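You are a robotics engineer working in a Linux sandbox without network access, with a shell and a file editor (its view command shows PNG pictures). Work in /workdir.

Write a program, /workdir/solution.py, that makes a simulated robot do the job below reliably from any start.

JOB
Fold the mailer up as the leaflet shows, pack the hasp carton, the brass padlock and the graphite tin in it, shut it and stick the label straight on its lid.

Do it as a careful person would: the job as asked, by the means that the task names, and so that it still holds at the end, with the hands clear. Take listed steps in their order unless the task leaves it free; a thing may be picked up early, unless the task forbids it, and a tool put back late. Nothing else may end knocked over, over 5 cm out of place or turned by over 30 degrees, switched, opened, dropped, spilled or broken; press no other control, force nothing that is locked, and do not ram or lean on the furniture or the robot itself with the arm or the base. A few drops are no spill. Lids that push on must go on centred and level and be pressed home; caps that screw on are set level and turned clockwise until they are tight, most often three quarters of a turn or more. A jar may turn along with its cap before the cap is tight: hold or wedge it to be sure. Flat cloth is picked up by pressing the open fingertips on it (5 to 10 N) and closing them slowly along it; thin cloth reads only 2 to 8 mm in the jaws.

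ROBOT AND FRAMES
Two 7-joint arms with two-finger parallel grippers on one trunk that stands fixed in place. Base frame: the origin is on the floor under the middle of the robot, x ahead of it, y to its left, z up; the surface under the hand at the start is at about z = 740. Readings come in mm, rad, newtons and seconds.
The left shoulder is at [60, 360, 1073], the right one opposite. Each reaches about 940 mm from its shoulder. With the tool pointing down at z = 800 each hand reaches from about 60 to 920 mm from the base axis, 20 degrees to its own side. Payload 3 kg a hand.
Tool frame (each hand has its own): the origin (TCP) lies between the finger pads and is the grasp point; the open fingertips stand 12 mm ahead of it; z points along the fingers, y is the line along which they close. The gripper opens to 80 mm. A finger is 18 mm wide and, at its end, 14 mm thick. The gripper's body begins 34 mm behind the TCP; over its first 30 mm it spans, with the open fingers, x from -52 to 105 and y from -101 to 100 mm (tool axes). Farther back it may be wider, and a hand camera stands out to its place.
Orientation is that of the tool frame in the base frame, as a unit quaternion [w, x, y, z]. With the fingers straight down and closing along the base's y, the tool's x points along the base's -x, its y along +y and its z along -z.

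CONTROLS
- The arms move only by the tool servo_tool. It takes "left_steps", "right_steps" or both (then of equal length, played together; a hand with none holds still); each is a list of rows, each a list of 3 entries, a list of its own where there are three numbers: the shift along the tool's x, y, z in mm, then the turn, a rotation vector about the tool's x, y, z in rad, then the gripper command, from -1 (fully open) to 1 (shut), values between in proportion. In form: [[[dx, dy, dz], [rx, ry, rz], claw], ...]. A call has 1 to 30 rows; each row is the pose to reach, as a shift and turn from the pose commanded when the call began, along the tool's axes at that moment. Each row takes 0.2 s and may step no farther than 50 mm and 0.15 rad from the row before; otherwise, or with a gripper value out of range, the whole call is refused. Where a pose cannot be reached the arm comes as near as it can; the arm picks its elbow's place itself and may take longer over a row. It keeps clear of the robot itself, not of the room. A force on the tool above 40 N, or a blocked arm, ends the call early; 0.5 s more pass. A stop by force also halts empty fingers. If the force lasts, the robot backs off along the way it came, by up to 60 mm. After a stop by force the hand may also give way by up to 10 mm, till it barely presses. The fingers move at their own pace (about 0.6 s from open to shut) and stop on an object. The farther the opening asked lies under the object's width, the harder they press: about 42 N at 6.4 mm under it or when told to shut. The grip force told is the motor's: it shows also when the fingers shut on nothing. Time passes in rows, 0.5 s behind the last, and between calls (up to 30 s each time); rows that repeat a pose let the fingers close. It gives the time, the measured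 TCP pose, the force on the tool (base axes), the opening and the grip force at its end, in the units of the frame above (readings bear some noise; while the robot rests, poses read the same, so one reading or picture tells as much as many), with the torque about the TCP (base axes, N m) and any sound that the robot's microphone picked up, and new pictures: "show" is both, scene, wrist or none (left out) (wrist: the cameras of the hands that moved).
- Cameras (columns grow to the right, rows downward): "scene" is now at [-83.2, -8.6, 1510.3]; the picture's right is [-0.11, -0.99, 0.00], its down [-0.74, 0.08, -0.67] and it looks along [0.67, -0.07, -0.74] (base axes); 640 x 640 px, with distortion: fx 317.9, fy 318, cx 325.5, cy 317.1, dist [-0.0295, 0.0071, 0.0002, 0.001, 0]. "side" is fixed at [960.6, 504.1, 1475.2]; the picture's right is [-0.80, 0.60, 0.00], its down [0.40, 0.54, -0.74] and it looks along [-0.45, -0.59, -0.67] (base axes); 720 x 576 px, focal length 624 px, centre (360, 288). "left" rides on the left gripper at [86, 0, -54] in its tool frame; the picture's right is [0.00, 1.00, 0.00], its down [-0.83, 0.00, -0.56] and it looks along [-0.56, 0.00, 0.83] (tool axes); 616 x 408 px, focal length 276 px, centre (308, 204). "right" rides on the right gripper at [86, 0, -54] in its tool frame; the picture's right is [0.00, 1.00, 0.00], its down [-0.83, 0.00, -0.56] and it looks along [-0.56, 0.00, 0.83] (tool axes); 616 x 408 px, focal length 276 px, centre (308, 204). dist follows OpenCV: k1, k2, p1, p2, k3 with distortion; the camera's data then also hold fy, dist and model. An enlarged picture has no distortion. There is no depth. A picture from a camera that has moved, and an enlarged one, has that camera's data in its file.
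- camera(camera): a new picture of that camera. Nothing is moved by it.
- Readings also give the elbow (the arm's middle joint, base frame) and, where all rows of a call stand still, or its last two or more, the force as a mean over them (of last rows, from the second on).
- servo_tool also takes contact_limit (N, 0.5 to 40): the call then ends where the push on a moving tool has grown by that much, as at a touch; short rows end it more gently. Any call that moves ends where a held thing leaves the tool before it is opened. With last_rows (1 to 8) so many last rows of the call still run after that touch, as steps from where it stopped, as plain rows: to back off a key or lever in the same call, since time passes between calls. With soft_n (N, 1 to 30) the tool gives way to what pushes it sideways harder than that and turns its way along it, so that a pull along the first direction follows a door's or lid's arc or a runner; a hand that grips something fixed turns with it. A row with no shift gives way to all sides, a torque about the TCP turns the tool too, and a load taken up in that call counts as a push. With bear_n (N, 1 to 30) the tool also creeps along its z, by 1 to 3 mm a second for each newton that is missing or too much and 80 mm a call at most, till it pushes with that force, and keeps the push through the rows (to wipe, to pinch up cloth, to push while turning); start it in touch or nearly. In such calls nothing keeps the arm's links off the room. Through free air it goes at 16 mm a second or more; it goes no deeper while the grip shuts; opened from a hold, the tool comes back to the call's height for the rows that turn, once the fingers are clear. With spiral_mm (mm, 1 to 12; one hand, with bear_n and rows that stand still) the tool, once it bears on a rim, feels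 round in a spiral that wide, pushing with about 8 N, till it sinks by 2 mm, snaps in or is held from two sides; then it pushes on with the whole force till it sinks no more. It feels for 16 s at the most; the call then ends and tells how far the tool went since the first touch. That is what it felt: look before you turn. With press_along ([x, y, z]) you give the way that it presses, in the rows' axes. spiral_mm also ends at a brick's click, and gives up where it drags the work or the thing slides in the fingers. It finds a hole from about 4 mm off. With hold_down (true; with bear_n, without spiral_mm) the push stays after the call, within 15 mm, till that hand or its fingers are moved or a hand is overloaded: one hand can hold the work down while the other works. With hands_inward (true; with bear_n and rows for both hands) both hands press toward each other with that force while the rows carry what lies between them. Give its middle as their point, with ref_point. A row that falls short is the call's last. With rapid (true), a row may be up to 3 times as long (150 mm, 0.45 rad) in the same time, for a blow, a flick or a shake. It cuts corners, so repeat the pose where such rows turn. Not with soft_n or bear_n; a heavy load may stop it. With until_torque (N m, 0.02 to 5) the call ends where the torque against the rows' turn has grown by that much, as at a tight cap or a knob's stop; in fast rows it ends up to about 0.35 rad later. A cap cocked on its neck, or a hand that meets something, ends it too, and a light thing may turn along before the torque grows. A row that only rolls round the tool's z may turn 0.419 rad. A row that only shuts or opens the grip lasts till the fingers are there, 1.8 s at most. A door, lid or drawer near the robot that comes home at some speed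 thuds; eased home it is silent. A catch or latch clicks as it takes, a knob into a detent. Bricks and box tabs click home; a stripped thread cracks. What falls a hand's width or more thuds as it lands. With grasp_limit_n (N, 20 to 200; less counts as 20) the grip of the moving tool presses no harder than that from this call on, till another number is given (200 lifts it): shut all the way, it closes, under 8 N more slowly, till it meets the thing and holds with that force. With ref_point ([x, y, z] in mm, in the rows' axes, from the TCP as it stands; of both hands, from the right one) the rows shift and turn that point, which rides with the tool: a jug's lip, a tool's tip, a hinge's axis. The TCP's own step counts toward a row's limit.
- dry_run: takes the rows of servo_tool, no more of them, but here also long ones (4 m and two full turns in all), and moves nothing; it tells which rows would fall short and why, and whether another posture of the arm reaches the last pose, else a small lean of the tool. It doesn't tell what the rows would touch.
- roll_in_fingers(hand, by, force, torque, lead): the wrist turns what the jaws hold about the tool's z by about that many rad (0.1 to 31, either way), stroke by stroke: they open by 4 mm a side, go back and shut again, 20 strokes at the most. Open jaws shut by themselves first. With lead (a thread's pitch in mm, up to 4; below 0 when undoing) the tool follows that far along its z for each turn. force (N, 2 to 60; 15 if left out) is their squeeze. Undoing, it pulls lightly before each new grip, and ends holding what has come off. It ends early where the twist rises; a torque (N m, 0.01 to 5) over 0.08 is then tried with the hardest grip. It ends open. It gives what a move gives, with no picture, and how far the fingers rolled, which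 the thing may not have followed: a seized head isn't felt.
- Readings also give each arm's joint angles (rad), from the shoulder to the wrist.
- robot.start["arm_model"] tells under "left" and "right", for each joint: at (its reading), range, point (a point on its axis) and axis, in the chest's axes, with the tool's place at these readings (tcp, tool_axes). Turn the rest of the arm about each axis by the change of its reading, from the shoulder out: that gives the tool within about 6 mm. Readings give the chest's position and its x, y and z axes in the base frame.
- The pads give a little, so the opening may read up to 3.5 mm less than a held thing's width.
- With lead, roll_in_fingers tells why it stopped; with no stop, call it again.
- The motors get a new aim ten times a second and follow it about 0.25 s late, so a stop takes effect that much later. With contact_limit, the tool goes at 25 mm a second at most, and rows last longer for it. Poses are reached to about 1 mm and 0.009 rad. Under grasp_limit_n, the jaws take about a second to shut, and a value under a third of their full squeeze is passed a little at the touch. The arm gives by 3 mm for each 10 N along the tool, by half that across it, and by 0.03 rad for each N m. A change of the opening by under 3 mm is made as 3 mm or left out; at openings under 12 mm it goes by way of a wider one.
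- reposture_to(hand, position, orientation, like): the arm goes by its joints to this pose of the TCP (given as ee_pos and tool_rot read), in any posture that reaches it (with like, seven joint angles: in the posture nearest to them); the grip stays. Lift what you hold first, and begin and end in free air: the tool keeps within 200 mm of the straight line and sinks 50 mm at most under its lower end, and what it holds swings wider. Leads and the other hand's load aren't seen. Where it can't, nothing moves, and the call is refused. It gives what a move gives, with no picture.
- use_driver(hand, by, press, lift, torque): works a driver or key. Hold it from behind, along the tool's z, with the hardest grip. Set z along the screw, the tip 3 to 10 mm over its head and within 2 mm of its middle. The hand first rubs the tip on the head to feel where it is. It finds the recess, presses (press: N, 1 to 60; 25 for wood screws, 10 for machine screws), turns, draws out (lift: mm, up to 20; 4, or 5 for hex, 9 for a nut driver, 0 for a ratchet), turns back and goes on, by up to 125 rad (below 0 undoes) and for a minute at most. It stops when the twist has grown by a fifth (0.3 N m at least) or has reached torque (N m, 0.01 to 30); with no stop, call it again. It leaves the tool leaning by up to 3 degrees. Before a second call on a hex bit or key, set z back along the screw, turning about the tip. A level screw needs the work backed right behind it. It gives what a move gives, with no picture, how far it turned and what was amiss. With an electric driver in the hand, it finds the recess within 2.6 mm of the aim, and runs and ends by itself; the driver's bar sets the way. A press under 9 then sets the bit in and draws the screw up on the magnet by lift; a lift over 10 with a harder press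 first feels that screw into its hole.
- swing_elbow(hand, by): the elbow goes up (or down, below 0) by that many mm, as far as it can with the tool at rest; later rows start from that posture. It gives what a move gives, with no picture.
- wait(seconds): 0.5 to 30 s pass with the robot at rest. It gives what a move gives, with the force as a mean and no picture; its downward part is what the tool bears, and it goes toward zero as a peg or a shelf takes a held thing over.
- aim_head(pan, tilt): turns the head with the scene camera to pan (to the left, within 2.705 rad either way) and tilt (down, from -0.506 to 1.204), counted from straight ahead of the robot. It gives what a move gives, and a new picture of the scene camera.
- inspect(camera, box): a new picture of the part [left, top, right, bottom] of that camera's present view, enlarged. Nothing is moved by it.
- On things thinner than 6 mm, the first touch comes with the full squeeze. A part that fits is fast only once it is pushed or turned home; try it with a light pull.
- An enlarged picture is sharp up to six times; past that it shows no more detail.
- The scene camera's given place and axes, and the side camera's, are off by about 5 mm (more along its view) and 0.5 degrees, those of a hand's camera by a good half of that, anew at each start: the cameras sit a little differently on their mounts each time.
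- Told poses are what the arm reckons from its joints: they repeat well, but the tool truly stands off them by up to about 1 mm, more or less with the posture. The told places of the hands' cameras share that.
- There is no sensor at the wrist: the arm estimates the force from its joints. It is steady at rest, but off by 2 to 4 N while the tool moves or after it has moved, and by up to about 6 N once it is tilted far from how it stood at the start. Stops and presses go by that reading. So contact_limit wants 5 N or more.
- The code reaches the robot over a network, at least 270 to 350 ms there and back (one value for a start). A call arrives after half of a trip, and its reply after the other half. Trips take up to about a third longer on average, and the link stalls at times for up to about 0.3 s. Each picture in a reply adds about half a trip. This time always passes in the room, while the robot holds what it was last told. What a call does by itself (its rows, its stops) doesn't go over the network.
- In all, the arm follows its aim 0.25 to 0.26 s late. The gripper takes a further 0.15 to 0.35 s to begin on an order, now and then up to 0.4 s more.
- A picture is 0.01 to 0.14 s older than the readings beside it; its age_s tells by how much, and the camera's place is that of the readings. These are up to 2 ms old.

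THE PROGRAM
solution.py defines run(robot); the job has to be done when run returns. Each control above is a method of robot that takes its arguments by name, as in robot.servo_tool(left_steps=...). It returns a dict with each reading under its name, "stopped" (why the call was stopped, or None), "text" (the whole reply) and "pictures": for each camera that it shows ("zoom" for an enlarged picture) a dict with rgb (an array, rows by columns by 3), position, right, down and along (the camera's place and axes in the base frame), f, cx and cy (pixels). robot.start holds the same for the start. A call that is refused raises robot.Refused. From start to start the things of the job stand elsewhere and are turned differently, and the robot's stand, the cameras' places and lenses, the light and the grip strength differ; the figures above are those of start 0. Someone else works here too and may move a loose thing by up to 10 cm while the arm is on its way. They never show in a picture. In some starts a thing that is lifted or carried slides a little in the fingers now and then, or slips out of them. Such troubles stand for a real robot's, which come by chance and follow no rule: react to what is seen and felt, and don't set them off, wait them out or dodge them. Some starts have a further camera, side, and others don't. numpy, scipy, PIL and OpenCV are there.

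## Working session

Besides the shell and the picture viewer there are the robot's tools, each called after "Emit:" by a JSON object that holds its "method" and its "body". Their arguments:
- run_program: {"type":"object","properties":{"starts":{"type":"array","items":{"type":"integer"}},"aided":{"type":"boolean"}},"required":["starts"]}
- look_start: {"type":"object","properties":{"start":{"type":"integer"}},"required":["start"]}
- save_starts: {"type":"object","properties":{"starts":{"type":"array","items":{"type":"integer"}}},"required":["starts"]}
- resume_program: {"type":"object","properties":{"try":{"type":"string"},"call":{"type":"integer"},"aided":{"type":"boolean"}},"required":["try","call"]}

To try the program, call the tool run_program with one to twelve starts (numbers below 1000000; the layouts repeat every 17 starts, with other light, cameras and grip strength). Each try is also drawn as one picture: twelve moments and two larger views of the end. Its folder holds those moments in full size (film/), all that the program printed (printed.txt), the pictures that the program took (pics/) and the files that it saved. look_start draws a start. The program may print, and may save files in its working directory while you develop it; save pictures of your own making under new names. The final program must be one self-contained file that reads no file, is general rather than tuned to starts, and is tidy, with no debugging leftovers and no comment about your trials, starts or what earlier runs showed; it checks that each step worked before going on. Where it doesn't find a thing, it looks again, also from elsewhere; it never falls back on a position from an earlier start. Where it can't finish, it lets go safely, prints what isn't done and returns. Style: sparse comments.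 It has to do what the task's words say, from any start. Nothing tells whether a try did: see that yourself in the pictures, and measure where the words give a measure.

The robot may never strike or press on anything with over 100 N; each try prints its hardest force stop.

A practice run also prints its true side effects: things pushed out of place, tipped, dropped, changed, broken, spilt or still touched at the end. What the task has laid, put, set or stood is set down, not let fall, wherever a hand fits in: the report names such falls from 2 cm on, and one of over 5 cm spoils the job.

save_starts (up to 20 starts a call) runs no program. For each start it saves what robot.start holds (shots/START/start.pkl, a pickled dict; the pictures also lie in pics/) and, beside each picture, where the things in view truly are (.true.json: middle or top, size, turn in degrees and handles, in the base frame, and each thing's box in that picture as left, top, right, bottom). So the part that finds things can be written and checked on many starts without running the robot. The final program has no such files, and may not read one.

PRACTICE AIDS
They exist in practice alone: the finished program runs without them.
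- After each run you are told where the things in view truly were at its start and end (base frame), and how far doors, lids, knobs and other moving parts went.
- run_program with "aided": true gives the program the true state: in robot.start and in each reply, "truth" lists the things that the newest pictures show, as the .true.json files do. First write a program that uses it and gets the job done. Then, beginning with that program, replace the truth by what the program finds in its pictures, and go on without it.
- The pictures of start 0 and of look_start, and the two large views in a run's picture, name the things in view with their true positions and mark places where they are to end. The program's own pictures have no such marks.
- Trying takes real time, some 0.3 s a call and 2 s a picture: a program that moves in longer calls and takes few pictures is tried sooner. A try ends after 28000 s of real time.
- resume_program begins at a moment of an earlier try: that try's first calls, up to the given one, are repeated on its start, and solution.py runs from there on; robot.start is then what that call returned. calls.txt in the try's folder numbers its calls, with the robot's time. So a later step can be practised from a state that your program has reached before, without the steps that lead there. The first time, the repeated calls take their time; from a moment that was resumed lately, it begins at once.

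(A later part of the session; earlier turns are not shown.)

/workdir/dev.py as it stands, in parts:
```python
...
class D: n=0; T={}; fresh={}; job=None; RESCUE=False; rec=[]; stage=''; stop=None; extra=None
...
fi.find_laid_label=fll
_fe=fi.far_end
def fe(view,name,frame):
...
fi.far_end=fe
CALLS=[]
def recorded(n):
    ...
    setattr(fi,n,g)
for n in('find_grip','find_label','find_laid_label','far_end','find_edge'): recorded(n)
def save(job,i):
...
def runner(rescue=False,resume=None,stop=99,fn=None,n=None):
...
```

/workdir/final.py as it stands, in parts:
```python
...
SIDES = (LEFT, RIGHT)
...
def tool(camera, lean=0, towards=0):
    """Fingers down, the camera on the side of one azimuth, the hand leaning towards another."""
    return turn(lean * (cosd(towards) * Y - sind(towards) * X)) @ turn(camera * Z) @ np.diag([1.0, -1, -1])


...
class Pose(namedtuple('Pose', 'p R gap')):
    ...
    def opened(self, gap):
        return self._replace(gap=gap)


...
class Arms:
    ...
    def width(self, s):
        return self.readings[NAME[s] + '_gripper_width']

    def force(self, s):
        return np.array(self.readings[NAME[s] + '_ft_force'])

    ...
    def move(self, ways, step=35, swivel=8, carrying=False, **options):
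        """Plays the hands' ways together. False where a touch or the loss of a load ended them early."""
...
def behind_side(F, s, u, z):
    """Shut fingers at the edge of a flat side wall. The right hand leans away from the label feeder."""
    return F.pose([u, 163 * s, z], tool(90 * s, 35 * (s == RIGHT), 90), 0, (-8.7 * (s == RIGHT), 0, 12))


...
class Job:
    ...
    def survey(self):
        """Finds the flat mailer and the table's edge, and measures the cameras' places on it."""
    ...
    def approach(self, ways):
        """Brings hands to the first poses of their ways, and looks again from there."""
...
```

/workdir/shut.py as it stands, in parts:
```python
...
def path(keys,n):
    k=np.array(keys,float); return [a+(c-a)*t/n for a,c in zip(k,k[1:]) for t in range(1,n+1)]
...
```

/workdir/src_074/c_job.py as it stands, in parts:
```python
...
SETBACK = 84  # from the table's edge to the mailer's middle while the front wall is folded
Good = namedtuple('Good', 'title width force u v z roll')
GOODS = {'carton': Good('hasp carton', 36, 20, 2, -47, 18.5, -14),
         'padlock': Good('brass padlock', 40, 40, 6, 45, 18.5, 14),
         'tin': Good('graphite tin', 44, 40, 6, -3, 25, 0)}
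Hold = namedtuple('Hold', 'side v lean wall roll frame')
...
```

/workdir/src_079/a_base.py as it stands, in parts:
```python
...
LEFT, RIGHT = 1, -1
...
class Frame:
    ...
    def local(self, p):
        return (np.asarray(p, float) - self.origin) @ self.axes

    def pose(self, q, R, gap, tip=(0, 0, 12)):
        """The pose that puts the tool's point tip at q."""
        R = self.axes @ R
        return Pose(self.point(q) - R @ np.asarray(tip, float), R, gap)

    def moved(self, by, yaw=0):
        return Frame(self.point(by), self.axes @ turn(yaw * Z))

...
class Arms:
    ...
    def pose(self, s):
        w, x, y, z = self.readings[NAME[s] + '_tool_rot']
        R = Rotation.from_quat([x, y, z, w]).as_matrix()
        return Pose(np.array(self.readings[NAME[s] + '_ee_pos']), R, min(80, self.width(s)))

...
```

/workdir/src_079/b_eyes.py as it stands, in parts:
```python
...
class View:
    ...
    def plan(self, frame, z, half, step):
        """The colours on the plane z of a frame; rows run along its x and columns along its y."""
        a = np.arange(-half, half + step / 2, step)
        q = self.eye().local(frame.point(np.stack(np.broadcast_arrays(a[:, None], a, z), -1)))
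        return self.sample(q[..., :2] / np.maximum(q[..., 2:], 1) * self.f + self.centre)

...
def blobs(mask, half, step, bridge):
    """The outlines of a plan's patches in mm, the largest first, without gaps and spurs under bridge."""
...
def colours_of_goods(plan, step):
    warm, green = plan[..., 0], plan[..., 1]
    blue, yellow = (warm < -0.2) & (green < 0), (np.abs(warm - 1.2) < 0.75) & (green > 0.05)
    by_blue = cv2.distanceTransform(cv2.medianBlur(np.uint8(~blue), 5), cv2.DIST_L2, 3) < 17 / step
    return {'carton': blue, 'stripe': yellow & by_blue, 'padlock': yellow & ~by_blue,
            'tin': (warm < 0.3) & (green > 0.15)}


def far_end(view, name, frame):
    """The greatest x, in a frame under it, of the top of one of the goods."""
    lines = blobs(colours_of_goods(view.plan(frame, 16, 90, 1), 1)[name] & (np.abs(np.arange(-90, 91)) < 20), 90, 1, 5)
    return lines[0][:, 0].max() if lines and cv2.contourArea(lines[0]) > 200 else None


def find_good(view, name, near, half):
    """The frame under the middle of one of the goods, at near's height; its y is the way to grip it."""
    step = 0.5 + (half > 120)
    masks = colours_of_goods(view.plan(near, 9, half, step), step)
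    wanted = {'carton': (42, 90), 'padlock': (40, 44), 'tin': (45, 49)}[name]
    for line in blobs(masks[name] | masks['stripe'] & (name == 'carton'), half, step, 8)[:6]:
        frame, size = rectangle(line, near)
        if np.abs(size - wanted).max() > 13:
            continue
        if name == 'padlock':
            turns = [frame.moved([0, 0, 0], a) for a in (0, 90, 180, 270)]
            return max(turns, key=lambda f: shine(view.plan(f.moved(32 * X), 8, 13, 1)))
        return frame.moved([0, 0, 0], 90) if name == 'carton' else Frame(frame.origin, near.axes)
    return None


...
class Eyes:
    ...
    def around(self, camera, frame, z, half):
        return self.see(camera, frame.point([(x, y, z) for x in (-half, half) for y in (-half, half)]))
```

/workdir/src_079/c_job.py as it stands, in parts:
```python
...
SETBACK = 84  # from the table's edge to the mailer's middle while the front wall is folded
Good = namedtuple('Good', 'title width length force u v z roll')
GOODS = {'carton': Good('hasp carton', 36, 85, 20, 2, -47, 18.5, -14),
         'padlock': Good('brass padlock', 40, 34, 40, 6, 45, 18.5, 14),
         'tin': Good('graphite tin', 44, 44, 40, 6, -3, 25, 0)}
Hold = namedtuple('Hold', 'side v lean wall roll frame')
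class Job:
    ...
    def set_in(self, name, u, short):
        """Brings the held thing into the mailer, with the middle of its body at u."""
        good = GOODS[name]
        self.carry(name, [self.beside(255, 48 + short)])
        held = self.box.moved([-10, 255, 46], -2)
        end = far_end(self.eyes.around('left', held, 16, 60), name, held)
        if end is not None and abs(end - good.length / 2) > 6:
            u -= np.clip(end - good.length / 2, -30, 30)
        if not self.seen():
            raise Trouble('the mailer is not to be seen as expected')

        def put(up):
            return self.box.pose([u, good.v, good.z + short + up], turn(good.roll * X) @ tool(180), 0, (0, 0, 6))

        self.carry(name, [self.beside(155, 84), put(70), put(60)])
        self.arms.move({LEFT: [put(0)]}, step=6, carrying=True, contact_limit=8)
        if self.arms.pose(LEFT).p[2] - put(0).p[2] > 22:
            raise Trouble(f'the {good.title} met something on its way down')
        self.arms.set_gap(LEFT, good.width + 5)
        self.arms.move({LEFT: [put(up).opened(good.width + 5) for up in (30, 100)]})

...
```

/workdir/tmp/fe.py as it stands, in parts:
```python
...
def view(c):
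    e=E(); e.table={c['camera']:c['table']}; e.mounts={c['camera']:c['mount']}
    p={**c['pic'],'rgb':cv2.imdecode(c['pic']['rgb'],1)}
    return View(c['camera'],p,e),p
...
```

```bash
cd /workdir; python3 - <<'E'
import re
p='src/b_eyes.py'; s=open(p).read()
a=s.index('def far_end'); b=s.index('def find_good')
s=s[:a]+'''def carton_offset(view, frame):
    """How far the held carton lies ahead of a frame under it, by its near foot and its far top edge."""
    ends = []
    for z, pick in ((0, np.min), (16, np.max)):
        blue = colours_of_goods(view.plan(frame, z, 90, 1), 1)['carton'] & (np.abs(np.arange(-90, 91)) < 20)
        ends += [pick(line[:, 0]) for line in blobs(blue, 90, 1, 5)[:1]]
    return np.mean(ends) + 2 if len(ends) == 2 and 73 < ends[1] - ends[0] < 95 else 0


'''+s[b:]
open(p,'w').write(s)
p='src/c_job.py'; s=open(p).read()
s=s.replace('''        held = self.box.moved([-10, 255, 46], -2)
        end = far_end(self.eyes.around('left', held, 16, 60), name, held)
        if end is not None and abs(end - good.length / 2) > 6:
            u -= np.clip(end - good.length / 2, -30, 30)
''','''        if name == 'carton':
            held = self.box.moved([-10, 255, 46], -2)
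            u -= np.clip(carton_offset(self.eyes.around('left', held, 16, 60), held), -30, 30)
''')
s=s.replace("Good = namedtuple('Good', 'title width length force u v z roll')","Good = namedtuple('Good', 'title width force u v z roll')")
s=s.replace("'hasp carton', 36, 85, 20, 2, -47","'hasp carton', 36, 20, 0, -47").replace("'brass padlock', 40, 34, 40,","'brass padlock', 40, 40,").replace("'graphite tin', 44, 44, 40,","'graphite tin', 44, 40,")
open(p,'w').write(s)
p='dev.py'; s=open(p).read()
a=s.index('_fe=fi.far_end'); b=s.index('CALLS=[]')
s=s[:a]+'''_fe=fi.carton_offset
def fe(view,frame):
    r=_fe(view,frame); t=D.T.get('hasp carton'); o=''
    if t: o=f"true {frame.local(t['centre'])[:2]} z {t['centre'][2]-740} tilt {t['tilt']}"
    print(f'  held[{D.n}]',r,o); return r
fi.carton_offset=fe
'''+s[b:].replace("'far_end'","'carton_offset'")
open(p,'w').write(s)
E
./build; sed -n 1,150p src/a_base.py; ls tmp/*.py; cat > solution.py <<'E'
import sys; sys.path.insert(0,'/workdir')
import dev
from final import *
def f(job):
    A=job.arms; r=A.robot
    p=A.pose(LEFT); print(p.p, A.pose(RIGHT).p)
    rep=r.servo_tool(left_steps=[[[0,0,z],[0,0,0],1] for z in (3.5,7,10.5,14,14,14)])
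    print(rep['text'])
run=dev.runner(resume=('079_start39',1),stop=0,fn=f,n=32)
E
```

```text
"""Folds a mailer box, packs three things into it, shuts it and sticks a label on its lid.

Lengths are in mm and angles in degrees. The mailer's frame stands on the table under the middle
of its bottom, with u towards the lid's hinge and v to the left. A side is +1 (left) or -1 (right).
"""
import re
from collections import namedtuple
from contextlib import suppress

import cv2
import numpy as np
from scipy.spatial import cKDTree
from scipy.spatial.transform import Rotation

TABLE = 740.0
LABEL_HEIGHT, LID_HEIGHT, BOARD_HEIGHT = 76, 61, 9
LEFT, RIGHT = 1, -1
SIDES = (LEFT, RIGHT)
NAME = {LEFT: 'left', RIGHT: 'right'}
X, Y, Z = np.eye(3)
norm = np.linalg.norm


class Trouble(Exception):
    """A step did not work."""


class OutOfReach(Trouble):
    """A hand fell short of a pose."""


# ---------------------------------------------------------------- geometry

def sind(a):
    return np.sin(np.radians(a))


def cosd(a):
    return np.cos(np.radians(a))


def unit(v):
    return v / norm(v, axis=-1, keepdims=True)


def turn(v):
    """The rotation by a rotation vector in degrees."""
    return Rotation.from_rotvec(np.radians(v)).as_matrix()


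def rotvec(R):
    return Rotation.from_matrix(R).as_rotvec()


def tool(camera, lean=0, towards=0):
    """Fingers down, the camera on the side of one azimuth, the hand leaning towards another."""
    return turn(lean * (cosd(towards) * Y - sind(towards) * X)) @ turn(camera * Z) @ np.diag([1.0, -1, -1])


def between(keys, parts):
    """The keys after the first, each way between two of them cut into parts."""
    keys = np.array(keys, float)
    return [a + (b - a) * (i + 1) / parts for a, b in zip(keys, keys[1:]) for i in range(parts)]


class Pose(namedtuple('Pose', 'p R gap')):
    def shifted(self, by):
        return self._replace(p=self.p + by)

    def opened(self, gap):
        return self._replace(gap=gap)


class Frame:
    def __init__(self, origin, axes):
        self.origin, self.axes = np.array(origin, float), axes

    @classmethod
    def flat(cls, place, yaw, height=0):
        return cls([place[0], place[1], TABLE + height], turn(yaw * Z))

    @property
    def yaw(self):
        return np.degrees(np.arctan2(self.axes[1, 0], self.axes[0, 0]))

    def point(self, q):
        return self.origin + np.asarray(q, float) @ self.axes.T

    def local(self, p):
        return (np.asarray(p, float) - self.origin) @ self.axes

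    def pose(self, q, R, gap, tip=(0, 0, 12)):
        """The pose that puts the tool's point tip at q."""
        R = self.axes @ R
        return Pose(self.point(q) - R @ np.asarray(tip, float), R, gap)

    def moved(self, by, yaw=0):
        return Frame(self.point(by), self.axes @ turn(yaw * Z))

    def towards(self, other, part):
        by = np.degrees(rotvec(other.axes @ self.axes.T))
        return Frame(self.origin + part * (other.origin - self.origin), turn(part * by) @ self.axes)

    def rolled(self, angle):
        """Tipped about a line on the table; a positive angle lifts the left side."""
        pivot, R = -140 * np.sign(angle) * Y, turn(angle * X)
        return Frame(self.point(pivot - R @ pivot), self.axes @ R)

    def distance(self, other, points=((-56, -93, 30), (-56, 93, 30), (56, -93, 30), (56, 93, 30))):
        return norm(self.point(points) - other.point(points), axis=1).max()

    def angle(self, other):
        return np.degrees(norm(rotvec(self.axes.T @ other.axes)))

    def carried(self, start, end):
        """Where this frame goes with a move that takes start to end."""
        return Frame(end.point(start.local(self.origin)), end.axes @ start.axes.T @ self.axes)


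# ---------------------------------------------------------------- arms

class Chain:
    """The kinematics of one arm."""

    def __init__(self, model, chest):
        self.zero = np.array(model['at'])
        self.low, self.high = np.array(model['range']).T
        self.points = np.array(model['point']) + chest
        self.axes = unit(np.array(model['axis']))
        self.tcp, self.tool = np.array(model['tcp']) + chest, np.array(model['tool_axes']).T

    def forward(self, q):
        R, t, points, axes = np.eye(3), np.zeros(3), [], []
        turns = Rotation.from_rotvec(self.axes * (q - self.zero)[:, None]).as_matrix()
        for p, a, Q in zip(self.points, self.axes, turns):
            points.append(R @ p + t)
            axes.append(R @ a)
            t, R = t + R @ (p - Q @ p), R @ Q
        return R @ self.tcp + t, R @ self.tool, np.array(points), np.array(axes)

    def solve(self, pose, q, rounds=40):
        """Joint angles for a pose, and how far they keep from their ends."""
        for i in range(rounds):
            p, R, points, axes = self.forward(q)
            error = np.r_[(pose.p - p) / 300, rotvec(pose.R @ R.T)]
            if i > 10 and error @ error < 1e-5:
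                break
            J = np.c_[np.cross(axes, p - points) / 300, axes].T
            inverse = J.T @ np.linalg.inv(J @ J.T + 2e-3 * np.eye(6))
            pull = -0.3 * ((2 * q - self.low - self.high) / (self.high - self.low)) ** 5
tmp/c1.py
tmp/c2.py
tmp/c3.py
tmp/c4.py
tmp/c5.py
tmp/ear.py
tmp/ear2.py
tmp/fe.py
tmp/fe2.py
tmp/g1.py
tmp/hand.py
tmp/l2.py
tmp/lay.py
tmp/lv0.py
tmp/r1.py
tmp/rect.py
tmp/t1.py
tmp/t2.py
tmp/t3.py
tmp/t4.py
tmp/t5.py
tmp/t6.py
tmp/t7.py
tmp/top.py
```

Emit:
{"method": "resume_program", "body": {"try": "079_start39", "call": 32, "aided": true}}

```text
start 39: the program ran to its end; ended at 50 s after 1 calls; force stops 0; side effects: none; picture: runs/080_start39/film.png
truly, at the start (base frame, mm): mailer middle [451.0, -33.0, 741.0], turned -87.0 degrees; hasp carton middle [542.0, 285.0, 757.0], turned -86.0 degrees; mailer inside top [455.0, -32.0, 743.0], turned -87.0 degrees; brass padlock middle [472.0, 285.0, 757.0], turned -5.0 degrees; graphite tin middle [614.0, 286.0, 757.0], turned -89.0 degrees; label middle [507.0, -338.0, 816.0], turned -109.0 degrees; order board middle [542.0, 285.0, 744.0], turned -89.0 degrees; mailer right back ear middle [542.0, -142.0, 741.0], turned to 0.0 degrees (shut 90.0, open 0.0); mailer left inner wall middle [440.0, 154.0, 741.0], turned to 0.0 degrees (shut 90.0, open 0.0); mailer right outer wall middle [459.0, -155.0, 741.0], turned to -0.0 degrees (shut 90.0, open 0.0); mailer right wall top middle [461.0, -187.0, 741.0], turned to 0.0 degrees (shut 90.0, open 0.0); mailer right inner wall middle [462.0, -219.0, 741.0], turned to 0.0 degrees (shut 90.0, open 0.0); mailer left wall top middle [442.0, 122.0, 741.0], turned to 0.0 degrees (shut 90.0, open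 0.0); mailer right lid wing middle [628.0, -125.0, 741.0], turned to 0.0 degrees (shut 90.0, open 0.0); mailer back wall middle [537.0, -27.0, 741.0], turned to -0.0 degrees (shut 90.0, open 0.0); mailer right front ear middle [374.0, -152.0, 741.0], turned to -0.0 degrees (shut 90.0, open 0.0)
truly, at the end (base frame, mm): mailer middle [451.0, -33.0, 741.0], turned -87.0 degrees; hasp carton middle [542.0, 285.0, 757.0], turned -86.0 degrees; mailer inside top [455.0, -32.0, 743.0], turned -87.0 degrees; brass padlock middle [472.0, 285.0, 757.0], turned -5.0 degrees; graphite tin middle [614.0, 286.0, 757.0], turned -89.0 degrees; label middle [507.0, -338.0, 816.0], turned -109.0 degrees; mailer left back ear middle [529.0, 87.0, 741.0], turned to 0.0 degrees (shut 90.0, open 0.0); mailer right back ear middle [542.0, -142.0, 741.0], turned to 0.0 degrees (shut 90.0, open 0.0); mailer left wall top middle [442.0, 122.0, 741.0], turned to 0.0 degrees (shut 90.0, open 0.0); mailer left inner wall middle [440.0, 154.0, 741.0], turned to 0.0 degrees (shut 90.0, open 0.0); mailer right wall top middle [461.0, -187.0, 741.0], turned to 0.0 degrees (shut 90.0, open 0.0); mailer right inner wall middle [462.0, -219.0, 741.0], turned to 0.0 degrees (shut 90.0, open 0.0); mailer left outer wall middle [444.0, 90.0, 741.0], turned to -0.0 degrees (shut 90.0, open 0.0); mailer right outer wall middle [459.0, -155.0, 741.0], turned to -0.0 degrees (shut 90.0, open 0.0); mailer left lid wing middle [615.0, 81.0, 741.0], turned to 0.0 degrees (shut 90.0, open 0.0); mailer right lid wing middle [628.0, -125.0, 741.0], turned to 0.0 degrees (shut 90.0, open 0.0)
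truly, parts that move: mailer right back ear turns from 90 (shut) to 0 (open) degrees: 0 at the start, 0 to 0 on the way, 0 at the end; mailer left inner wall turns from 90 (shut) to 0 (open) degrees: 0 at the start, 0 to 0 on the way, 0 at the end; mailer right outer wall turns from 90 (shut) to 0 (open) degrees: -0 at the start, -0 to -0 on the way, -0 at the end; mailer right wall top turns from 90 (shut) to 0 (open) degrees: 0 at the start, 0 to 0 on the way, 0 at the end; mailer right inner wall turns from 90 (shut) to 0 (open) degrees: 0 at the start, 0 to 0 on the way, 0 at the end; mailer left wall top turns from 90 (shut) to 0 (open) degrees: 0 at the start, 0 to 0 on the way, 0 at the end; mailer right lid wing turns from 90 (shut) to 0 (open) degrees: 0 at the start, 0 to 0 on the way, 0 at the end; mailer back wall turns from 90 (shut) to 0 (open) degrees: -0 at the start, -0 to -0 on the way, -0 at the end
```

```bash
cd /workdir; cat > solution.py <<'E'
import sys; sys.path.insert(0,'/workdir')
import dev
from final import *
def f(job):
    job.survey(); A=job.arms; rng=np.random.default_rng(int(job.box.origin[0]*100))
    F=job.box; e=np.sign(F.yaw)
    F=job.approach({s: lambda F,s=s:[behind_side(F,s,78,z) for z in (110,0)] for s in SIDES})
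    for i in range(60):
        gap=(0,4)[i//5%2]; u=rng.uniform(82,95); G=F.moved([0,rng.uniform(0,6),0],rng.uniform(-2,2))
        P=lambda z:{s:[behind_side(G,s,u,k).opened(gap) for k in z] for s in SIDES}
        try:
            A.move(P((40,12)))
            A.move(P((-2,-2,-2)),step=4)
            print('TOUCH',gap,'ok',A.width(LEFT),[round(A.pose(s).p[2]-A.aim[s].p[2],2) for s in SIDES],A.force(LEFT))
        except Trouble as t: print('TOUCH',gap,'STOP',A.width(LEFT),t)
    A.move(P((100,)))
run=dev.runner(stop=0,fn=f)
E
```

```text
(no output)
```

Emit:
{"method": "run_program", "body": {"starts": [39,64,46,35,41,42]}}

```text
start 39: the program ran to its end; ended at 273 s after 152 calls; force stops 4, the hardest at 40 N; side effects: none; picture: runs/081_start39/film.png
truly, at the start (base frame, mm): mailer middle [451.0, -33.0, 741.0], turned -87.0 degrees; hasp carton middle [542.0, 285.0, 757.0], turned -86.0 degrees; mailer inside top [455.0, -32.0, 743.0], turned -87.0 degrees; brass padlock middle [472.0, 285.0, 757.0], turned -5.0 degrees; graphite tin middle [614.0, 286.0, 757.0], turned -89.0 degrees; label middle [507.0, -338.0, 816.0], turned -109.0 degrees; order board middle [542.0, 285.0, 744.0], turned -89.0 degrees; mailer right back ear middle [542.0, -142.0, 741.0], turned to 0.0 degrees (shut 90.0, open 0.0); mailer left inner wall middle [440.0, 154.0, 741.0], turned to 0.0 degrees (shut 90.0, open 0.0); mailer right outer wall middle [459.0, -155.0, 741.0], turned to -0.0 degrees (shut 90.0, open 0.0); mailer right wall top middle [461.0, -187.0, 741.0], turned to 0.0 degrees (shut 90.0, open 0.0); mailer right inner wall middle [462.0, -219.0, 741.0], turned to 0.0 degrees (shut 90.0, open 0.0); mailer left wall top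 middle [442.0, 122.0, 741.0], turned to 0.0 degrees (shut 90.0, open 0.0); mailer right lid wing middle [628.0, -125.0, 741.0], turned to 0.0 degrees (shut 90.0, open 0.0); mailer back wall middle [537.0, -27.0, 741.0], turned to -0.0 degrees (shut 90.0, open 0.0); mailer right front ear middle [374.0, -152.0, 741.0], turned to -0.0 degrees (shut 90.0, open 0.0)
truly, at the end (base frame, mm): mailer middle [451.0, -33.0, 741.0], turned -87.0 degrees; hasp carton middle [542.0, 285.0, 757.0], turned -86.0 degrees; mailer inside top [455.0, -32.0, 743.0], turned -87.0 degrees; brass padlock middle [472.0, 285.0, 757.0], turned -5.0 degrees; graphite tin middle [614.0, 286.0, 757.0], turned -89.0 degrees; label middle [507.0, -338.0, 816.0], turned -109.0 degrees; mailer right back ear middle [542.0, -142.0, 741.0], turned to 0.0 degrees (shut 90.0, open 0.0); mailer left back ear middle [529.0, 87.0, 741.0], turned to 0.0 degrees (shut 90.0, open 0.0); mailer left wall top middle [442.0, 122.0, 741.0], turned to 0.0 degrees (shut 90.0, open 0.0); mailer left inner wall middle [440.0, 154.0, 741.0], turned to 0.0 degrees (shut 90.0, open 0.0); mailer right lid wing middle [628.0, -125.0, 741.0], turned to 0.0 degrees (shut 90.0, open 0.0); mailer right wall top middle [461.0, -187.0, 741.0], turned to 0.0 degrees (shut 90.0, open 0.0); mailer left outer wall middle [444.0, 90.0, 741.0], turned to -0.0 degrees (shut 90.0, open 0.0); mailer left lid wing middle [615.0, 81.0, 741.0], turned to 0.0 degrees (shut 90.0, open 0.0); mailer right inner wall middle [462.0, -219.0, 741.0], turned to 0.0 degrees (shut 90.0, open 0.0); mailer right outer wall middle [459.0, -155.0, 741.0], turned to -0.0 degrees (shut 90.0, open 0.0)
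truly, parts that move: mailer right back ear turns from 90 (shut) to 0 (open) degrees: 0 at the start, 0 to 0 on the way, 0 at the end; mailer left inner wall turns from 90 (shut) to 0 (open) degrees: 0 at the start, 0 to 0 on the way, 0 at the end; mailer right outer wall turns from 90 (shut) to 0 (open) degrees: -0 at the start, -0 to -0 on the way, -0 at the end; mailer right wall top turns from 90 (shut) to 0 (open) degrees: 0 at the start, 0 to 0 on the way, 0 at the end; mailer right inner wall turns from 90 (shut) to 0 (open) degrees: 0 at the start, 0 to 0 on the way, 0 at the end; mailer left wall top turns from 90 (shut) to 0 (open) degrees: 0 at the start, 0 to 0 on the way, 0 at the end; mailer right lid wing turns from 90 (shut) to 0 (open) degrees: 0 at the start, 0 to 0 on the way, 0 at the end; mailer back wall turns from 90 (shut) to 0 (open) degrees: -0 at the start, -0 to -0 on the way, -0 at the end

start 64: the program ran to its end; ended at 263 s after 153 calls; force stops 1, the hardest at 40 N; side effects: none; picture: runs/081_start64/film.png
truly, at the start (base frame, mm): mailer middle [498.0, -19.0, 741.0], turned -78.0 degrees; hasp carton middle [589.0, 318.0, 757.0], turned -94.0 degrees; mailer inside top [502.0, -18.0, 743.0], turned -78.0 degrees; brass padlock middle [520.0, 328.0, 757.0], turned -13.0 degrees; graphite tin middle [660.0, 310.0, 757.0], turned -97.0 degrees; label middle [620.0, -217.0, 816.0], turned -124.0 degrees; mailer right wall top middle [531.0, -170.0, 741.0], turned to 0.0 degrees (shut 90.0, open 0.0); mailer right outer wall middle [524.0, -139.0, 741.0], turned to -0.0 degrees (shut 90.0, open 0.0); mailer right inner wall middle [538.0, -202.0, 741.0], turned to 0.0 degrees (shut 90.0, open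 0.0); mailer right front ear middle [440.0, -149.0, 741.0], turned to -0.0 degrees (shut 90.0, open 0.0); mailer right back ear middle [604.0, -113.0, 741.0], turned to 0.0 degrees (shut 90.0, open 0.0); label feeder middle [668.0, -250.0, 777.0], turned -124.0 degrees; mailer front wall middle [415.0, -37.0, 741.0], turned to 0.0 degrees (shut 90.0, open 0.0); mailer back wall middle [581.0, -1.0, 741.0], turned to -0.0 degrees (shut 90.0, open 0.0); mailer right lid wing middle [686.0, -84.0, 741.0], turned to 0.0 degrees (shut 90.0, open 0.0); order board middle [589.0, 318.0, 744.0], turned -97.0 degrees
truly, at the end (base frame, mm): mailer middle [498.0, -19.0, 741.0], turned -78.0 degrees; hasp carton middle [589.0, 318.0, 757.0], turned -94.0 degrees; mailer inside top [502.0, -18.0, 743.0], turned -78.0 degrees; brass padlock middle [520.0, 328.0, 757.0], turned -13.0 degrees; graphite tin middle [660.0, 310.0, 757.0], turned -97.0 degrees; label middle [620.0, -217.0, 816.0], turned -124.0 degrees; mailer left back ear middle [556.0, 111.0, 741.0], turned to 0.0 degrees (shut 90.0, open 0.0); mailer right back ear middle [604.0, -113.0, 741.0], turned to 0.0 degrees (shut 90.0, open 0.0); label feeder middle [668.0, -250.0, 777.0], turned -124.0 degrees; mailer left wall top middle [465.0, 132.0, 741.0], turned to 0.0 degrees (shut 90.0, open 0.0); mailer left inner wall middle [458.0, 163.0, 741.0], turned to 0.0 degrees (shut 90.0, open 0.0); mailer right wall top middle [531.0, -170.0, 741.0], turned to 0.0 degrees (shut 90.0, open 0.0); mailer right lid wing middle [686.0, -84.0, 741.0], turned to 0.0 degrees (shut 90.0, open 0.0); mailer left lid wing middle [642.0, 118.0, 741.0], turned to 0.0 degrees (shut 90.0, open 0.0); mailer right inner wall middle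 [538.0, -202.0, 741.0], turned to 0.0 degrees (shut 90.0, open 0.0); mailer left outer wall middle [472.0, 101.0, 741.0], turned to -0.0 degrees (shut 90.0, open 0.0)
truly, parts that move: mailer right wall top turns from 90 (shut) to 0 (open) degrees: 0 at the start, 0 to 0 on the way, 0 at the end; mailer right outer wall turns from 90 (shut) to 0 (open) degrees: -0 at the start, -0 to -0 on the way, -0 at the end; mailer right inner wall turns from 90 (shut) to 0 (open) degrees: 0 at the start, 0 to 0 on the way, 0 at the end; mailer right front ear turns from 90 (shut) to 0 (open) degrees: -0 at the start, -0 to -0 on the way, -0 at the end; mailer right back ear turns from 90 (shut) to 0 (open) degrees: 0 at the start, 0 to 0 on the way, 0 at the end; mailer front wall turns from 90 (shut) to 0 (open) degrees: 0 at the start, 0 to 0 on the way, 0 at the end; mailer back wall turns from 90 (shut) to 0 (open) degrees: -0 at the start, -0 to -0 on the way, -0 at the end; mailer right lid wing turns from 90 (shut) to 0 (open) degrees: 0 at the start, 0 to 0 on the way, 0 at the end

start 46: the program ran to its end; ended at 259 s after 154 calls; force stops 3, the hardest at 40 N; side effects: none; picture: runs/081_start46/film.png
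truly, at the start (base frame, mm): mailer middle [456.0, -176.0, 741.0], turned -119.0 degrees; hasp carton middle [454.0, 197.0, 757.0], turned 96.0 degrees; mailer inside top [459.0, -178.0, 743.0], turned -119.0 degrees; brass padlock middle [524.0, 199.0, 757.0], turned 177.0 degrees; graphite tin middle [382.0, 194.0, 757.0], turned 93.0 degrees; label middle [461.0, -478.0, 816.0], turned -102.0 degrees; mailer right back ear middle [473.0, -318.0, 741.0], turned to 0.0 degrees (shut 90.0, open 0.0); mailer right outer wall middle [396.0, -283.0, 741.0], turned to -0.0 degrees (shut 90.0, open 0.0); order board middle [454.0, 197.0, 744.0], turned 93.0 degrees; mailer right wall top middle [380.0, -311.0, 741.0], turned to 0.0 degrees (shut 90.0, open 0.0); mailer right lid wing middle [553.0, -350.0, 741.0], turned to 0.0 degrees (shut 90.0, open 0.0); mailer right inner wall middle [364.0, -339.0, 741.0], turned to 0.0 degrees (shut 90.0, open 0.0); mailer back wall middle [530.0, -218.0, 741.0], turned to -0.0 degrees (shut 90.0, open 0.0); label feeder middle [518.0, -489.0, 777.0], turned -102.0 degrees; mailer lid middle [603.0, -260.0, 741.0], turned to -0.0 degrees (shut 90.0, open 0.0); mailer right front ear middle [326.0, -235.0, 741.0], turned to -0.0 degrees (shut 90.0, open 0.0)
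truly, at the end (base frame, mm): mailer middle [456.0, -176.0, 741.0], turned -119.0 degrees; hasp carton middle [454.0, 197.0, 757.0], turned 96.0 degrees; mailer inside top [459.0, -178.0, 743.0], turned -119.0 degrees; brass padlock middle [524.0, 199.0, 757.0], turned 177.0 degrees; graphite tin middle [382.0, 194.0, 757.0], turned 93.0 degrees; label middle [461.0, -478.0, 816.0], turned -102.0 degrees; mailer right back ear middle [473.0, -318.0, 741.0], turned to 0.0 degrees (shut 90.0, open 0.0); mailer left back ear middle [586.0, -118.0, 741.0], turned to 0.0 degrees (shut 90.0, open 0.0); mailer left wall top middle [532.0, -41.0, 741.0], turned to 0.0 degrees (shut 90.0, open 0.0); mailer left inner wall middle [548.0, -14.0, 741.0], turned to 0.0 degrees (shut 90.0, open 0.0); mailer right wall top middle [380.0, -311.0, 741.0], turned to 0.0 degrees (shut 90.0, open 0.0); mailer right inner wall middle [364.0, -339.0, 741.0], turned to 0.0 degrees (shut 90.0, open 0.0); mailer left outer wall middle [516.0, -70.0, 741.0], turned to -0.0 degrees (shut 90.0, open 0.0); mailer right lid wing middle [553.0, -350.0, 741.0], turned to 0.0 degrees (shut 90.0, open 0.0); mailer right outer wall middle [396.0, -283.0, 741.0], turned to -0.0 degrees (shut 90.0, open 0.0); mailer left lid wing middle [655.0, -170.0, 741.0], turned to 0.0 degrees (shut 90.0, open 0.0)
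truly, parts that move: mailer right back ear turns from 90 (shut) to 0 (open) degrees: 0 at the start, 0 to 0 on the way, 0 at the end; mailer right outer wall turns from 90 (shut) to 0 (open) degrees: -0 at the start, -0 to -0 on the way, -0 at the end; mailer right wall top turns from 90 (shut) to 0 (open) degrees: 0 at the start, 0 to 0 on the way, 0 at the end; mailer right lid wing turns from 90 (shut) to 0 (open) degrees: 0 at the start, 0 to 0 on the way, 0 at the end; mailer right inner wall turns from 90 (shut) to 0 (open) degrees: 0 at the start, 0 to 0 on the way, 0 at the end; mailer back wall turns from 90 (shut) to 0 (open) degrees: -0 at the start, -0 to -0 on the way, -0 at the end; mailer lid turns from 90 (shut) to 0 (open) degrees: -0 at the start, -0 to -0 on the way, -0 at the end; mailer right front ear turns from 90 (shut) to 0 (open) degrees: -0 at the start, -0 to -0 on the way, -0 at the end

start 35: the program ran to its end; ended at 279 s after 154 calls; force stops 9, the hardest at 40 N; side effects: none; picture: runs/081_start35/film.png
truly, at the start (base frame, mm): mailer middle [511.0, 39.0, 741.0], turned -67.0 degrees; hasp carton middle [586.0, 331.0, 757.0], turned -91.0 degrees; mailer inside top [515.0, 41.0, 743.0], turned -67.0 degrees; brass padlock middle [516.0, 336.0, 757.0], turned -10.0 degrees; graphite tin middle [658.0, 326.0, 757.0], turned -94.0 degrees; label middle [607.0, -278.0, 816.0], turned -83.0 degrees; mailer right front ear middle [480.0, -99.0, 741.0], turned to -0.0 degrees (shut 90.0, open 0.0); mailer right wall top middle [573.0, -103.0, 741.0], turned to 0.0 degrees (shut 90.0, open 0.0); mailer right inner wall middle [585.0, -132.0, 741.0], turned to 0.0 degrees (shut 90.0, open 0.0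); mailer right outer wall middle [560.0, -73.0, 741.0], turned to -0.0 degrees (shut 90.0, open 0.0); order board middle [586.0, 331.0, 744.0], turned -94.0 degrees; label feeder middle [665.0, -270.0, 777.0], turned -83.0 degrees; mailer right back ear middle [634.0, -33.0, 741.0], turned to 0.0 degrees (shut 90.0, open 0.0); mailer front wall middle [433.0, 6.0, 741.0], turned to 0.0 degrees (shut 90.0, open 0.0); mailer left inner wall middle [438.0, 211.0, 741.0], turned to 0.0 degrees (shut 90.0, open 0.0); mailer left wall top middle [450.0, 182.0, 741.0], turned to 0.0 degrees (shut 90.0, open 0.0)
truly, at the end (base frame, mm): mailer middle [511.0, 39.0, 741.0], turned -67.0 degrees; hasp carton middle [586.0, 331.0, 757.0], turned -91.0 degrees; mailer inside top [515.0, 41.0, 743.0], turned -67.0 degrees; brass padlock middle [516.0, 336.0, 757.0], turned -10.0 degrees; graphite tin middle [658.0, 326.0, 757.0], turned -94.0 degrees; label middle [607.0, -278.0, 816.0], turned -83.0 degrees; mailer left back ear middle [543.0, 178.0, 741.0], turned to 0.0 degrees (shut 90.0, open 0.0); mailer right back ear middle [634.0, -33.0, 741.0], turned to 0.0 degrees (shut 90.0, open 0.0); mailer left wall top middle [450.0, 182.0, 741.0], turned to 0.0 degrees (shut 90.0, open 0.0); mailer left inner wall middle [438.0, 211.0, 741.0], turned to 0.0 degrees (shut 90.0, open 0.0); mailer right lid wing middle [709.0, 12.0, 741.0], turned to 0.0 degrees (shut 90.0, open 0.0); mailer left outer wall middle [463.0, 152.0, 741.0], turned to -0.0 degrees (shut 90.0, open 0.0); mailer right wall top middle [573.0, -103.0, 741.0], turned to 0.0 degrees (shut 90.0, open 0.0); mailer right inner wall middle [585.0, -132.0, 741.0], turned to 0.0 degrees (shut 90.0, open 0.0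); mailer left lid wing middle [627.0, 202.0, 741.0], turned to 0.0 degrees (shut 90.0, open 0.0); mailer right outer wall middle [560.0, -73.0, 741.0], turned to -0.0 degrees (shut 90.0, open 0.0)
truly, parts that move: mailer right front ear turns from 90 (shut) to 0 (open) degrees: -0 at the start, -0 to -0 on the way, -0 at the end; mailer right wall top turns from 90 (shut) to 0 (open) degrees: 0 at the start, 0 to 0 on the way, 0 at the end; mailer right inner wall turns from 90 (shut) to 0 (open) degrees: 0 at the start, 0 to 0 on the way, 0 at the end; mailer right outer wall turns from 90 (shut) to 0 (open) degrees: -0 at the start, -0 to -0 on the way, -0 at the end; mailer right back ear turns from 90 (shut) to 0 (open) degrees: 0 at the start, 0 to 0 on the way, 0 at the end; mailer front wall turns from 90 (shut) to 0 (open) degrees: 0 at the start, 0 to 0 on the way, 0 at the end; mailer left inner wall turns from 90 (shut) to 0 (open) degrees: 0 at the start, 0 to 0 on the way, 0 at the end; mailer left wall top turns from 90 (shut) to 0 (open) degrees: 0 at the start, 0 to 0 on the way, 0 at the end

start 41: the program ran to its end; ended at 274 s after 153 calls; force stops 0; side effects: none; picture: runs/081_start41/film.png
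truly, at the start (base frame, mm): mailer middle [540.0, -132.0, 741.0], turned -100.0 degrees; hasp carton middle [557.0, 204.0, 757.0], turned 65.0 degrees; mailer inside top [544.0, -132.0, 743.0], turned -100.0 degrees; brass padlock middle [618.0, 170.0, 757.0], turned 146.0 degrees; graphite tin middle [494.0, 239.0, 757.0], turned 62.0 degrees; label middle [600.0, -377.0, 816.0], turned -118.0 degrees; label feeder middle [651.0, -404.0, 777.0], turned -118.0 degrees; mailer right back ear middle [603.0, -259.0, 741.0], turned to 0.0 degrees (shut 90.0, open 0.0); order board middle [557.0, 204.0, 744.0], turned 62.0 degrees; mailer right inner wall middle [508.0, -316.0, 741.0], turned to 0.0 degrees (shut 90.0, open 0.0); mailer right wall top middle [514.0, -284.0, 741.0], turned to 0.0 degrees (shut 90.0, open 0.0); mailer right outer wall middle [519.0, -253.0, 741.0], turned to -0.0 degrees (shut 90.0, open 0.0); mailer right lid wing middle [690.0, -263.0, 741.0], turned to 0.0 degrees (shut 90.0, open 0.0); mailer left inner wall middle [572.0, 52.0, 741.0], turned to 0.0 degrees (shut 90.0, open 0.0); mailer right front ear middle [438.0, -231.0, 741.0], turned to -0.0 degrees (shut 90.0, open 0.0); mailer back wall middle [625.0, -146.0, 741.0], turned to -0.0 degrees (shut 90.0, open 0.0)
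truly, at the end (base frame, mm): mailer middle [540.0, -132.0, 741.0], turned -100.0 degrees; hasp carton middle [557.0, 204.0, 757.0], turned 65.0 degrees; mailer inside top [544.0, -132.0, 743.0], turned -100.0 degrees; brass padlock middle [618.0, 170.0, 757.0], turned 146.0 degrees; graphite tin middle [494.0, 239.0, 757.0], turned 62.0 degrees; label middle [600.0, -377.0, 816.0], turned -118.0 degrees; mailer right back ear middle [603.0, -259.0, 741.0], turned to 0.0 degrees (shut 90.0, open 0.0); mailer left back ear middle [643.0, -33.0, 741.0], turned to 0.0 degrees (shut 90.0, open 0.0); label feeder middle [651.0, -404.0, 777.0], turned -118.0 degrees; mailer left wall top middle [566.0, 21.0, 741.0], turned to 0.0 degrees (shut 90.0, open 0.0); mailer left inner wall middle [572.0, 52.0, 741.0], turned to 0.0 degrees (shut 90.0, open 0.0); mailer right wall top middle [514.0, -284.0, 741.0], turned to 0.0 degrees (shut 90.0, open 0.0); mailer right lid wing middle [690.0, -263.0, 741.0], turned to 0.0 degrees (shut 90.0, open 0.0); mailer right inner wall middle [508.0, -316.0, 741.0], turned to 0.0 degrees (shut 90.0, open 0.0); mailer left outer wall middle [561.0, -11.0, 741.0], turned to -0.0 degrees (shut 90.0, open 0.0); mailer right outer wall middle [519.0, -253.0, 741.0], turned to -0.0 degrees (shut 90.0, open 0.0)
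truly, parts that move: mailer right back ear turns from 90 (shut) to 0 (open) degrees: 0 at the start, 0 to 0 on the way, 0 at the end; mailer right inner wall turns from 90 (shut) to 0 (open) degrees: 0 at the start, 0 to 0 on the way, 0 at the end; mailer right wall top turns from 90 (shut) to 0 (open) degrees: 0 at the start, 0 to 0 on the way, 0 at the end; mailer right outer wall turns from 90 (shut) to 0 (open) degrees: -0 at the start, -0 to -0 on the way, -0 at the end; mailer right lid wing turns from 90 (shut) to 0 (open) degrees: 0 at the start, 0 to 0 on the way, 0 at the end; mailer left inner wall turns from 90 (shut) to 0 (open) degrees: 0 at the start, 0 to 0 on the way, 0 at the end; mailer right front ear turns from 90 (shut) to 0 (open) degrees: -0 at the start, -0 to -0 on the way, -0 at the end; mailer back wall turns from 90 (shut) to 0 (open) degrees: -0 at the start, -0 to -0 on the way, -0 at the end

start 42: the program ran to its end; ended at 269 s after 154 calls; force stops 7, the hardest at 40 N; side effects: none; picture: runs/081_start42/film.png
truly, at the start (base frame, mm): mailer middle [445.0, -55.0, 741.0], turned -78.0 degrees; hasp carton middle [546.0, 239.0, 757.0], turned -88.0 degrees; mailer inside top [449.0, -54.0, 743.0], turned -78.0 degrees; brass padlock middle [476.0, 241.0, 757.0], turned -7.0 degrees; graphite tin middle [618.0, 238.0, 757.0], turned -91.0 degrees; label middle [478.0, -403.0, 816.0], turned -116.0 degrees; order board middle [546.0, 239.0, 744.0], turned -91.0 degrees; mailer right back ear middle [550.0, -151.0, 741.0], turned to 0.0 degrees (shut 90.0, open 0.0); mailer right lid wing middle [632.0, -122.0, 741.0], turned to 0.0 degrees (shut 90.0, open 0.0); mailer right inner wall middle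 [482.0, -238.0, 741.0], turned to 0.0 degrees (shut 90.0, open 0.0); mailer right wall top middle [476.0, -207.0, 741.0], turned to 0.0 degrees (shut 90.0, open 0.0); mailer right outer wall middle [469.0, -175.0, 741.0], turned to -0.0 degrees (shut 90.0, open 0.0); mailer left inner wall middle [407.0, 128.0, 741.0], turned to 0.0 degrees (shut 90.0, open 0.0); mailer left back ear middle [504.0, 74.0, 741.0], turned to 0.0 degrees (shut 90.0, open 0.0); mailer left lid wing middle [591.0, 80.0, 741.0], turned to 0.0 degrees (shut 90.0, open 0.0); mailer left wall top middle [414.0, 97.0, 741.0], turned to 0.0 degrees (shut 90.0, open 0.0)
truly, at the end (base frame, mm): mailer middle [445.0, -55.0, 741.0], turned -78.0 degrees; hasp carton middle [546.0, 239.0, 757.0], turned -88.0 degrees; mailer inside top [449.0, -54.0, 743.0], turned -78.0 degrees; brass padlock middle [476.0, 241.0, 757.0], turned -7.0 degrees; graphite tin middle [618.0, 238.0, 757.0], turned -91.0 degrees; label middle [478.0, -403.0, 816.0], turned -116.0 degrees; mailer left back ear middle [504.0, 74.0, 741.0], turned to 0.0 degrees (shut 90.0, open 0.0); mailer right back ear middle [550.0, -151.0, 741.0], turned to 0.0 degrees (shut 90.0, open 0.0); mailer right wall top middle [476.0, -207.0, 741.0], turned to 0.0 degrees (shut 90.0, open 0.0); mailer right inner wall middle [482.0, -238.0, 741.0], turned to 0.0 degrees (shut 90.0, open 0.0); mailer left wall top middle [414.0, 97.0, 741.0], turned to 0.0 degrees (shut 90.0, open 0.0); mailer left inner wall middle [407.0, 128.0, 741.0], turned to 0.0 degrees (shut 90.0, open 0.0); mailer right outer wall middle [469.0, -175.0, 741.0], turned to -0.0 degrees (shut 90.0, open 0.0); mailer left outer wall middle [420.0, 65.0, 741.0], turned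 to -0.0 degrees (shut 90.0, open 0.0); mailer left lid wing middle [591.0, 80.0, 741.0], turned to 0.0 degrees (shut 90.0, open 0.0); mailer right lid wing middle [632.0, -122.0, 741.0], turned to 0.0 degrees (shut 90.0, open 0.0)
truly, parts that move: mailer right back ear turns from 90 (shut) to 0 (open) degrees: 0 at the start, 0 to 0 on the way, 0 at the end; mailer right lid wing turns from 90 (shut) to 0 (open) degrees: 0 at the start, 0 to 0 on the way, 0 at the end; mailer right inner wall turns from 90 (shut) to 0 (open) degrees: 0 at the start, 0 to 0 on the way, 0 at the end; mailer right wall top turns from 90 (shut) to 0 (open) degrees: 0 at the start, 0 to 0 on the way, 0 at the end; mailer right outer wall turns from 90 (shut) to 0 (open) degrees: -0 at the start, -0 to -0 on the way, -0 at the end; mailer left inner wall turns from 90 (shut) to 0 (open) degrees: 0 at the start, 0 to 0 on the way, 0 at the end; mailer left back ear turns from 90 (shut) to 0 (open) degrees: 0 at the start, 0 to 0 on the way, 0 at the end; mailer left lid wing turns from 90 (shut) to 0 (open) degrees: 0 at the start, 0 to 0 on the way, 0 at the end
```

```bash
cd /workdir; for s in 39 64 46 35 41 42; do echo $s; grep '^TOUCH' runs/081_start$s/log.txt | awk '{print $2,$3,($3=="STOP"? $9 :"")}' | sort | uniq -c; done; grep '^TOUCH' runs/081_start35/log.txt | cut -c1-110 | head -30
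```

```text
39
      3 0 STOP (left
     27 0 ok 
      1 4 STOP (left
     29 4 ok 
64
      1 0 STOP (left
     29 0 ok 
     30 4 ok 
46
      2 0 STOP (left
      1 0 STOP (right
     27 0 ok 
     30 4 ok 
35
      4 0 STOP (left
     26 0 ok 
      5 4 STOP (left
     25 4 ok 
41
     30 0 ok 
     30 4 ok 
42
      4 0 STOP (left
     26 0 ok 
      3 4 STOP (left
     27 4 ok 
TOUCH 0 ok 0.0 [np.float64(2.2), np.float64(2.38)] [-2.8  1.2  8.8]
TOUCH 0 ok 0.0 [np.float64(2.3), np.float64(2.38)] [-1.8  3.1  7. ]
TOUCH 0 ok 0.0 [np.float64(2.4), np.float64(2.48)] [-1.6  2.3  7.2]
TOUCH 0 ok 0.0 [np.float64(2.3), np.float64(2.38)] [-0.7  2.2  6.2]
TOUCH 0 ok 0.0 [np.float64(2.2), np.float64(2.38)] [-0.4  1.4  5.2]
TOUCH 4 ok 4.0 [np.float64(2.4), np.float64(2.58)] [-2.5  0.1  6.5]
TOUCH 4 ok 4.0 [np.float64(2.2), np.float64(2.48)] [-1.2  0.9  5.9]
TOUCH 4 ok 4.0 [np.float64(2.2), np.float64(2.38)] [-0.5  1.3  7.8]
TOUCH 4 STOP 4.0 stopped in row 5 (left hand): the force on the tool passed its limit at 40 N (the readings ar
TOUCH 4 ok 4.0 [np.float64(2.3), np.float64(2.38)] [0.7 0.6 4.7]
TOUCH 0 ok 0.0 [np.float64(2.3), np.float64(2.58)] [-1.9  1.5  6.2]
TOUCH 0 ok 0.0 [np.float64(2.2), np.float64(2.58)] [-0.3 -1.   6.5]
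TOUCH 0 ok 0.0 [np.float64(2.1), np.float64(2.38)] [-1.9  1.6  6. ]
TOUCH 0 ok 0.0 [np.float64(2.3), np.float64(2.48)] [-1.7  2.7  4.8]
TOUCH 0 ok 0.0 [np.float64(2.2), np.float64(2.58)] [-1.   0.9  5.4]
TOUCH 4 ok 4.2 [np.float64(2.2), np.float64(2.58)] [-2.5  0.3  5.2]
TOUCH 4 ok 3.8 [np.float64(2.3), np.float64(2.38)] [-3.   3.9  6.9]
TOUCH 4 ok 4.2 [np.float64(2.4), np.float64(2.78)] [-2.4  2.6  6.3]
TOUCH 4 ok 3.8 [np.float64(2.2), np.float64(2.38)] [-1.4  0.3  5.1]
TOUCH 4 ok 4.0 [np.float64(2.3), np.float64(2.48)] [-1.3  0.7  3.3]
TOUCH 0 ok 0.0 [np.float64(2.3), np.float64(2.48)] [ 1.1 -0.2  3.6]
TOUCH 0 ok 0.0 [np.float64(2.2), np.float64(2.48)] [-1.9  1.7  4.9]
TOUCH 0 ok 0.0 [np.float64(2.4), np.float64(2.38)] [-3.   2.7  5.6]
TOUCH 0 ok 0.0 [np.float64(2.4), np.float64(2.68)] [-2.1  2.4  4.5]
TOUCH 0 STOP 0.0 stopped in row 5 (left hand): the force on the tool passed its limit at 40 N (the readings ar
TOUCH 4 ok 4.0 [np.float64(2.2), np.float64(2.38)] [-0.6  1.8  3.7]
TOUCH 4 ok 4.0 [np.float64(2.4), np.float64(2.48)] [-1.8  0.3  3.6]
TOUCH 4 STOP 4.0 stopped in row 5 (left hand): the force on the tool passed its limit at 40 N (the readings ar
TOUCH 4 ok 4.0 [np.float64(2.4), np.float64(2.38)] [0.4 2.8 4.8]
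TOUCH 4 ok 4.0 [np.float64(2.5), np.float64(2.48)] [1.  2.1 4.2]
```

```bash
cd /workdir; cat > solution.py <<'E'
import sys; sys.path.insert(0,'/workdir')
import dev
from final import *
def f(job):
    job.survey(); A=job.arms; rng=np.random.default_rng(int(job.box.origin[0]*100))
    F=job.box; e=np.sign(F.yaw)
    F=job.approach({s: lambda F,s=s:[behind_side(F,s,78,z) for z in (110,0)] for s in SIDES})
    for i in range(160):
        var=('slow','lean')[i//5%2]; u=rng.uniform(82,95); G=F.moved([0,rng.uniform(0,6),0],rng.uniform(-2,2))
        def b(s,k):
            if var=='lean' and s==LEFT: return G.pose([u,163,k],tool(90,5,90),0,(8.7,0,12))
            return behind_side(G,s,u,k)
        P=lambda z:{s:[b(s,k) for k in z] for s in SIDES}
        try:
            A.move(P((30,12)))
            if var=='slow': A.move(P((5,2.5,2,1.4,0.8,0.2,-0.4,-1,-1.6,-1.6)))
            else: A.move(P((-2,-2,-2)),step=4)
            print('TOUCH',var,'ok',A.width(LEFT),[round(float(A.pose(s).p[2]-A.aim[s].p[2]),2) for s in SIDES],A.force(LEFT))
        except Trouble as t: print('TOUCH',var,'STOP',A.width(LEFT),t)
    A.move(P((100,)))
run=dev.runner(stop=0,fn=f)
E
```

```text
(no output)
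```

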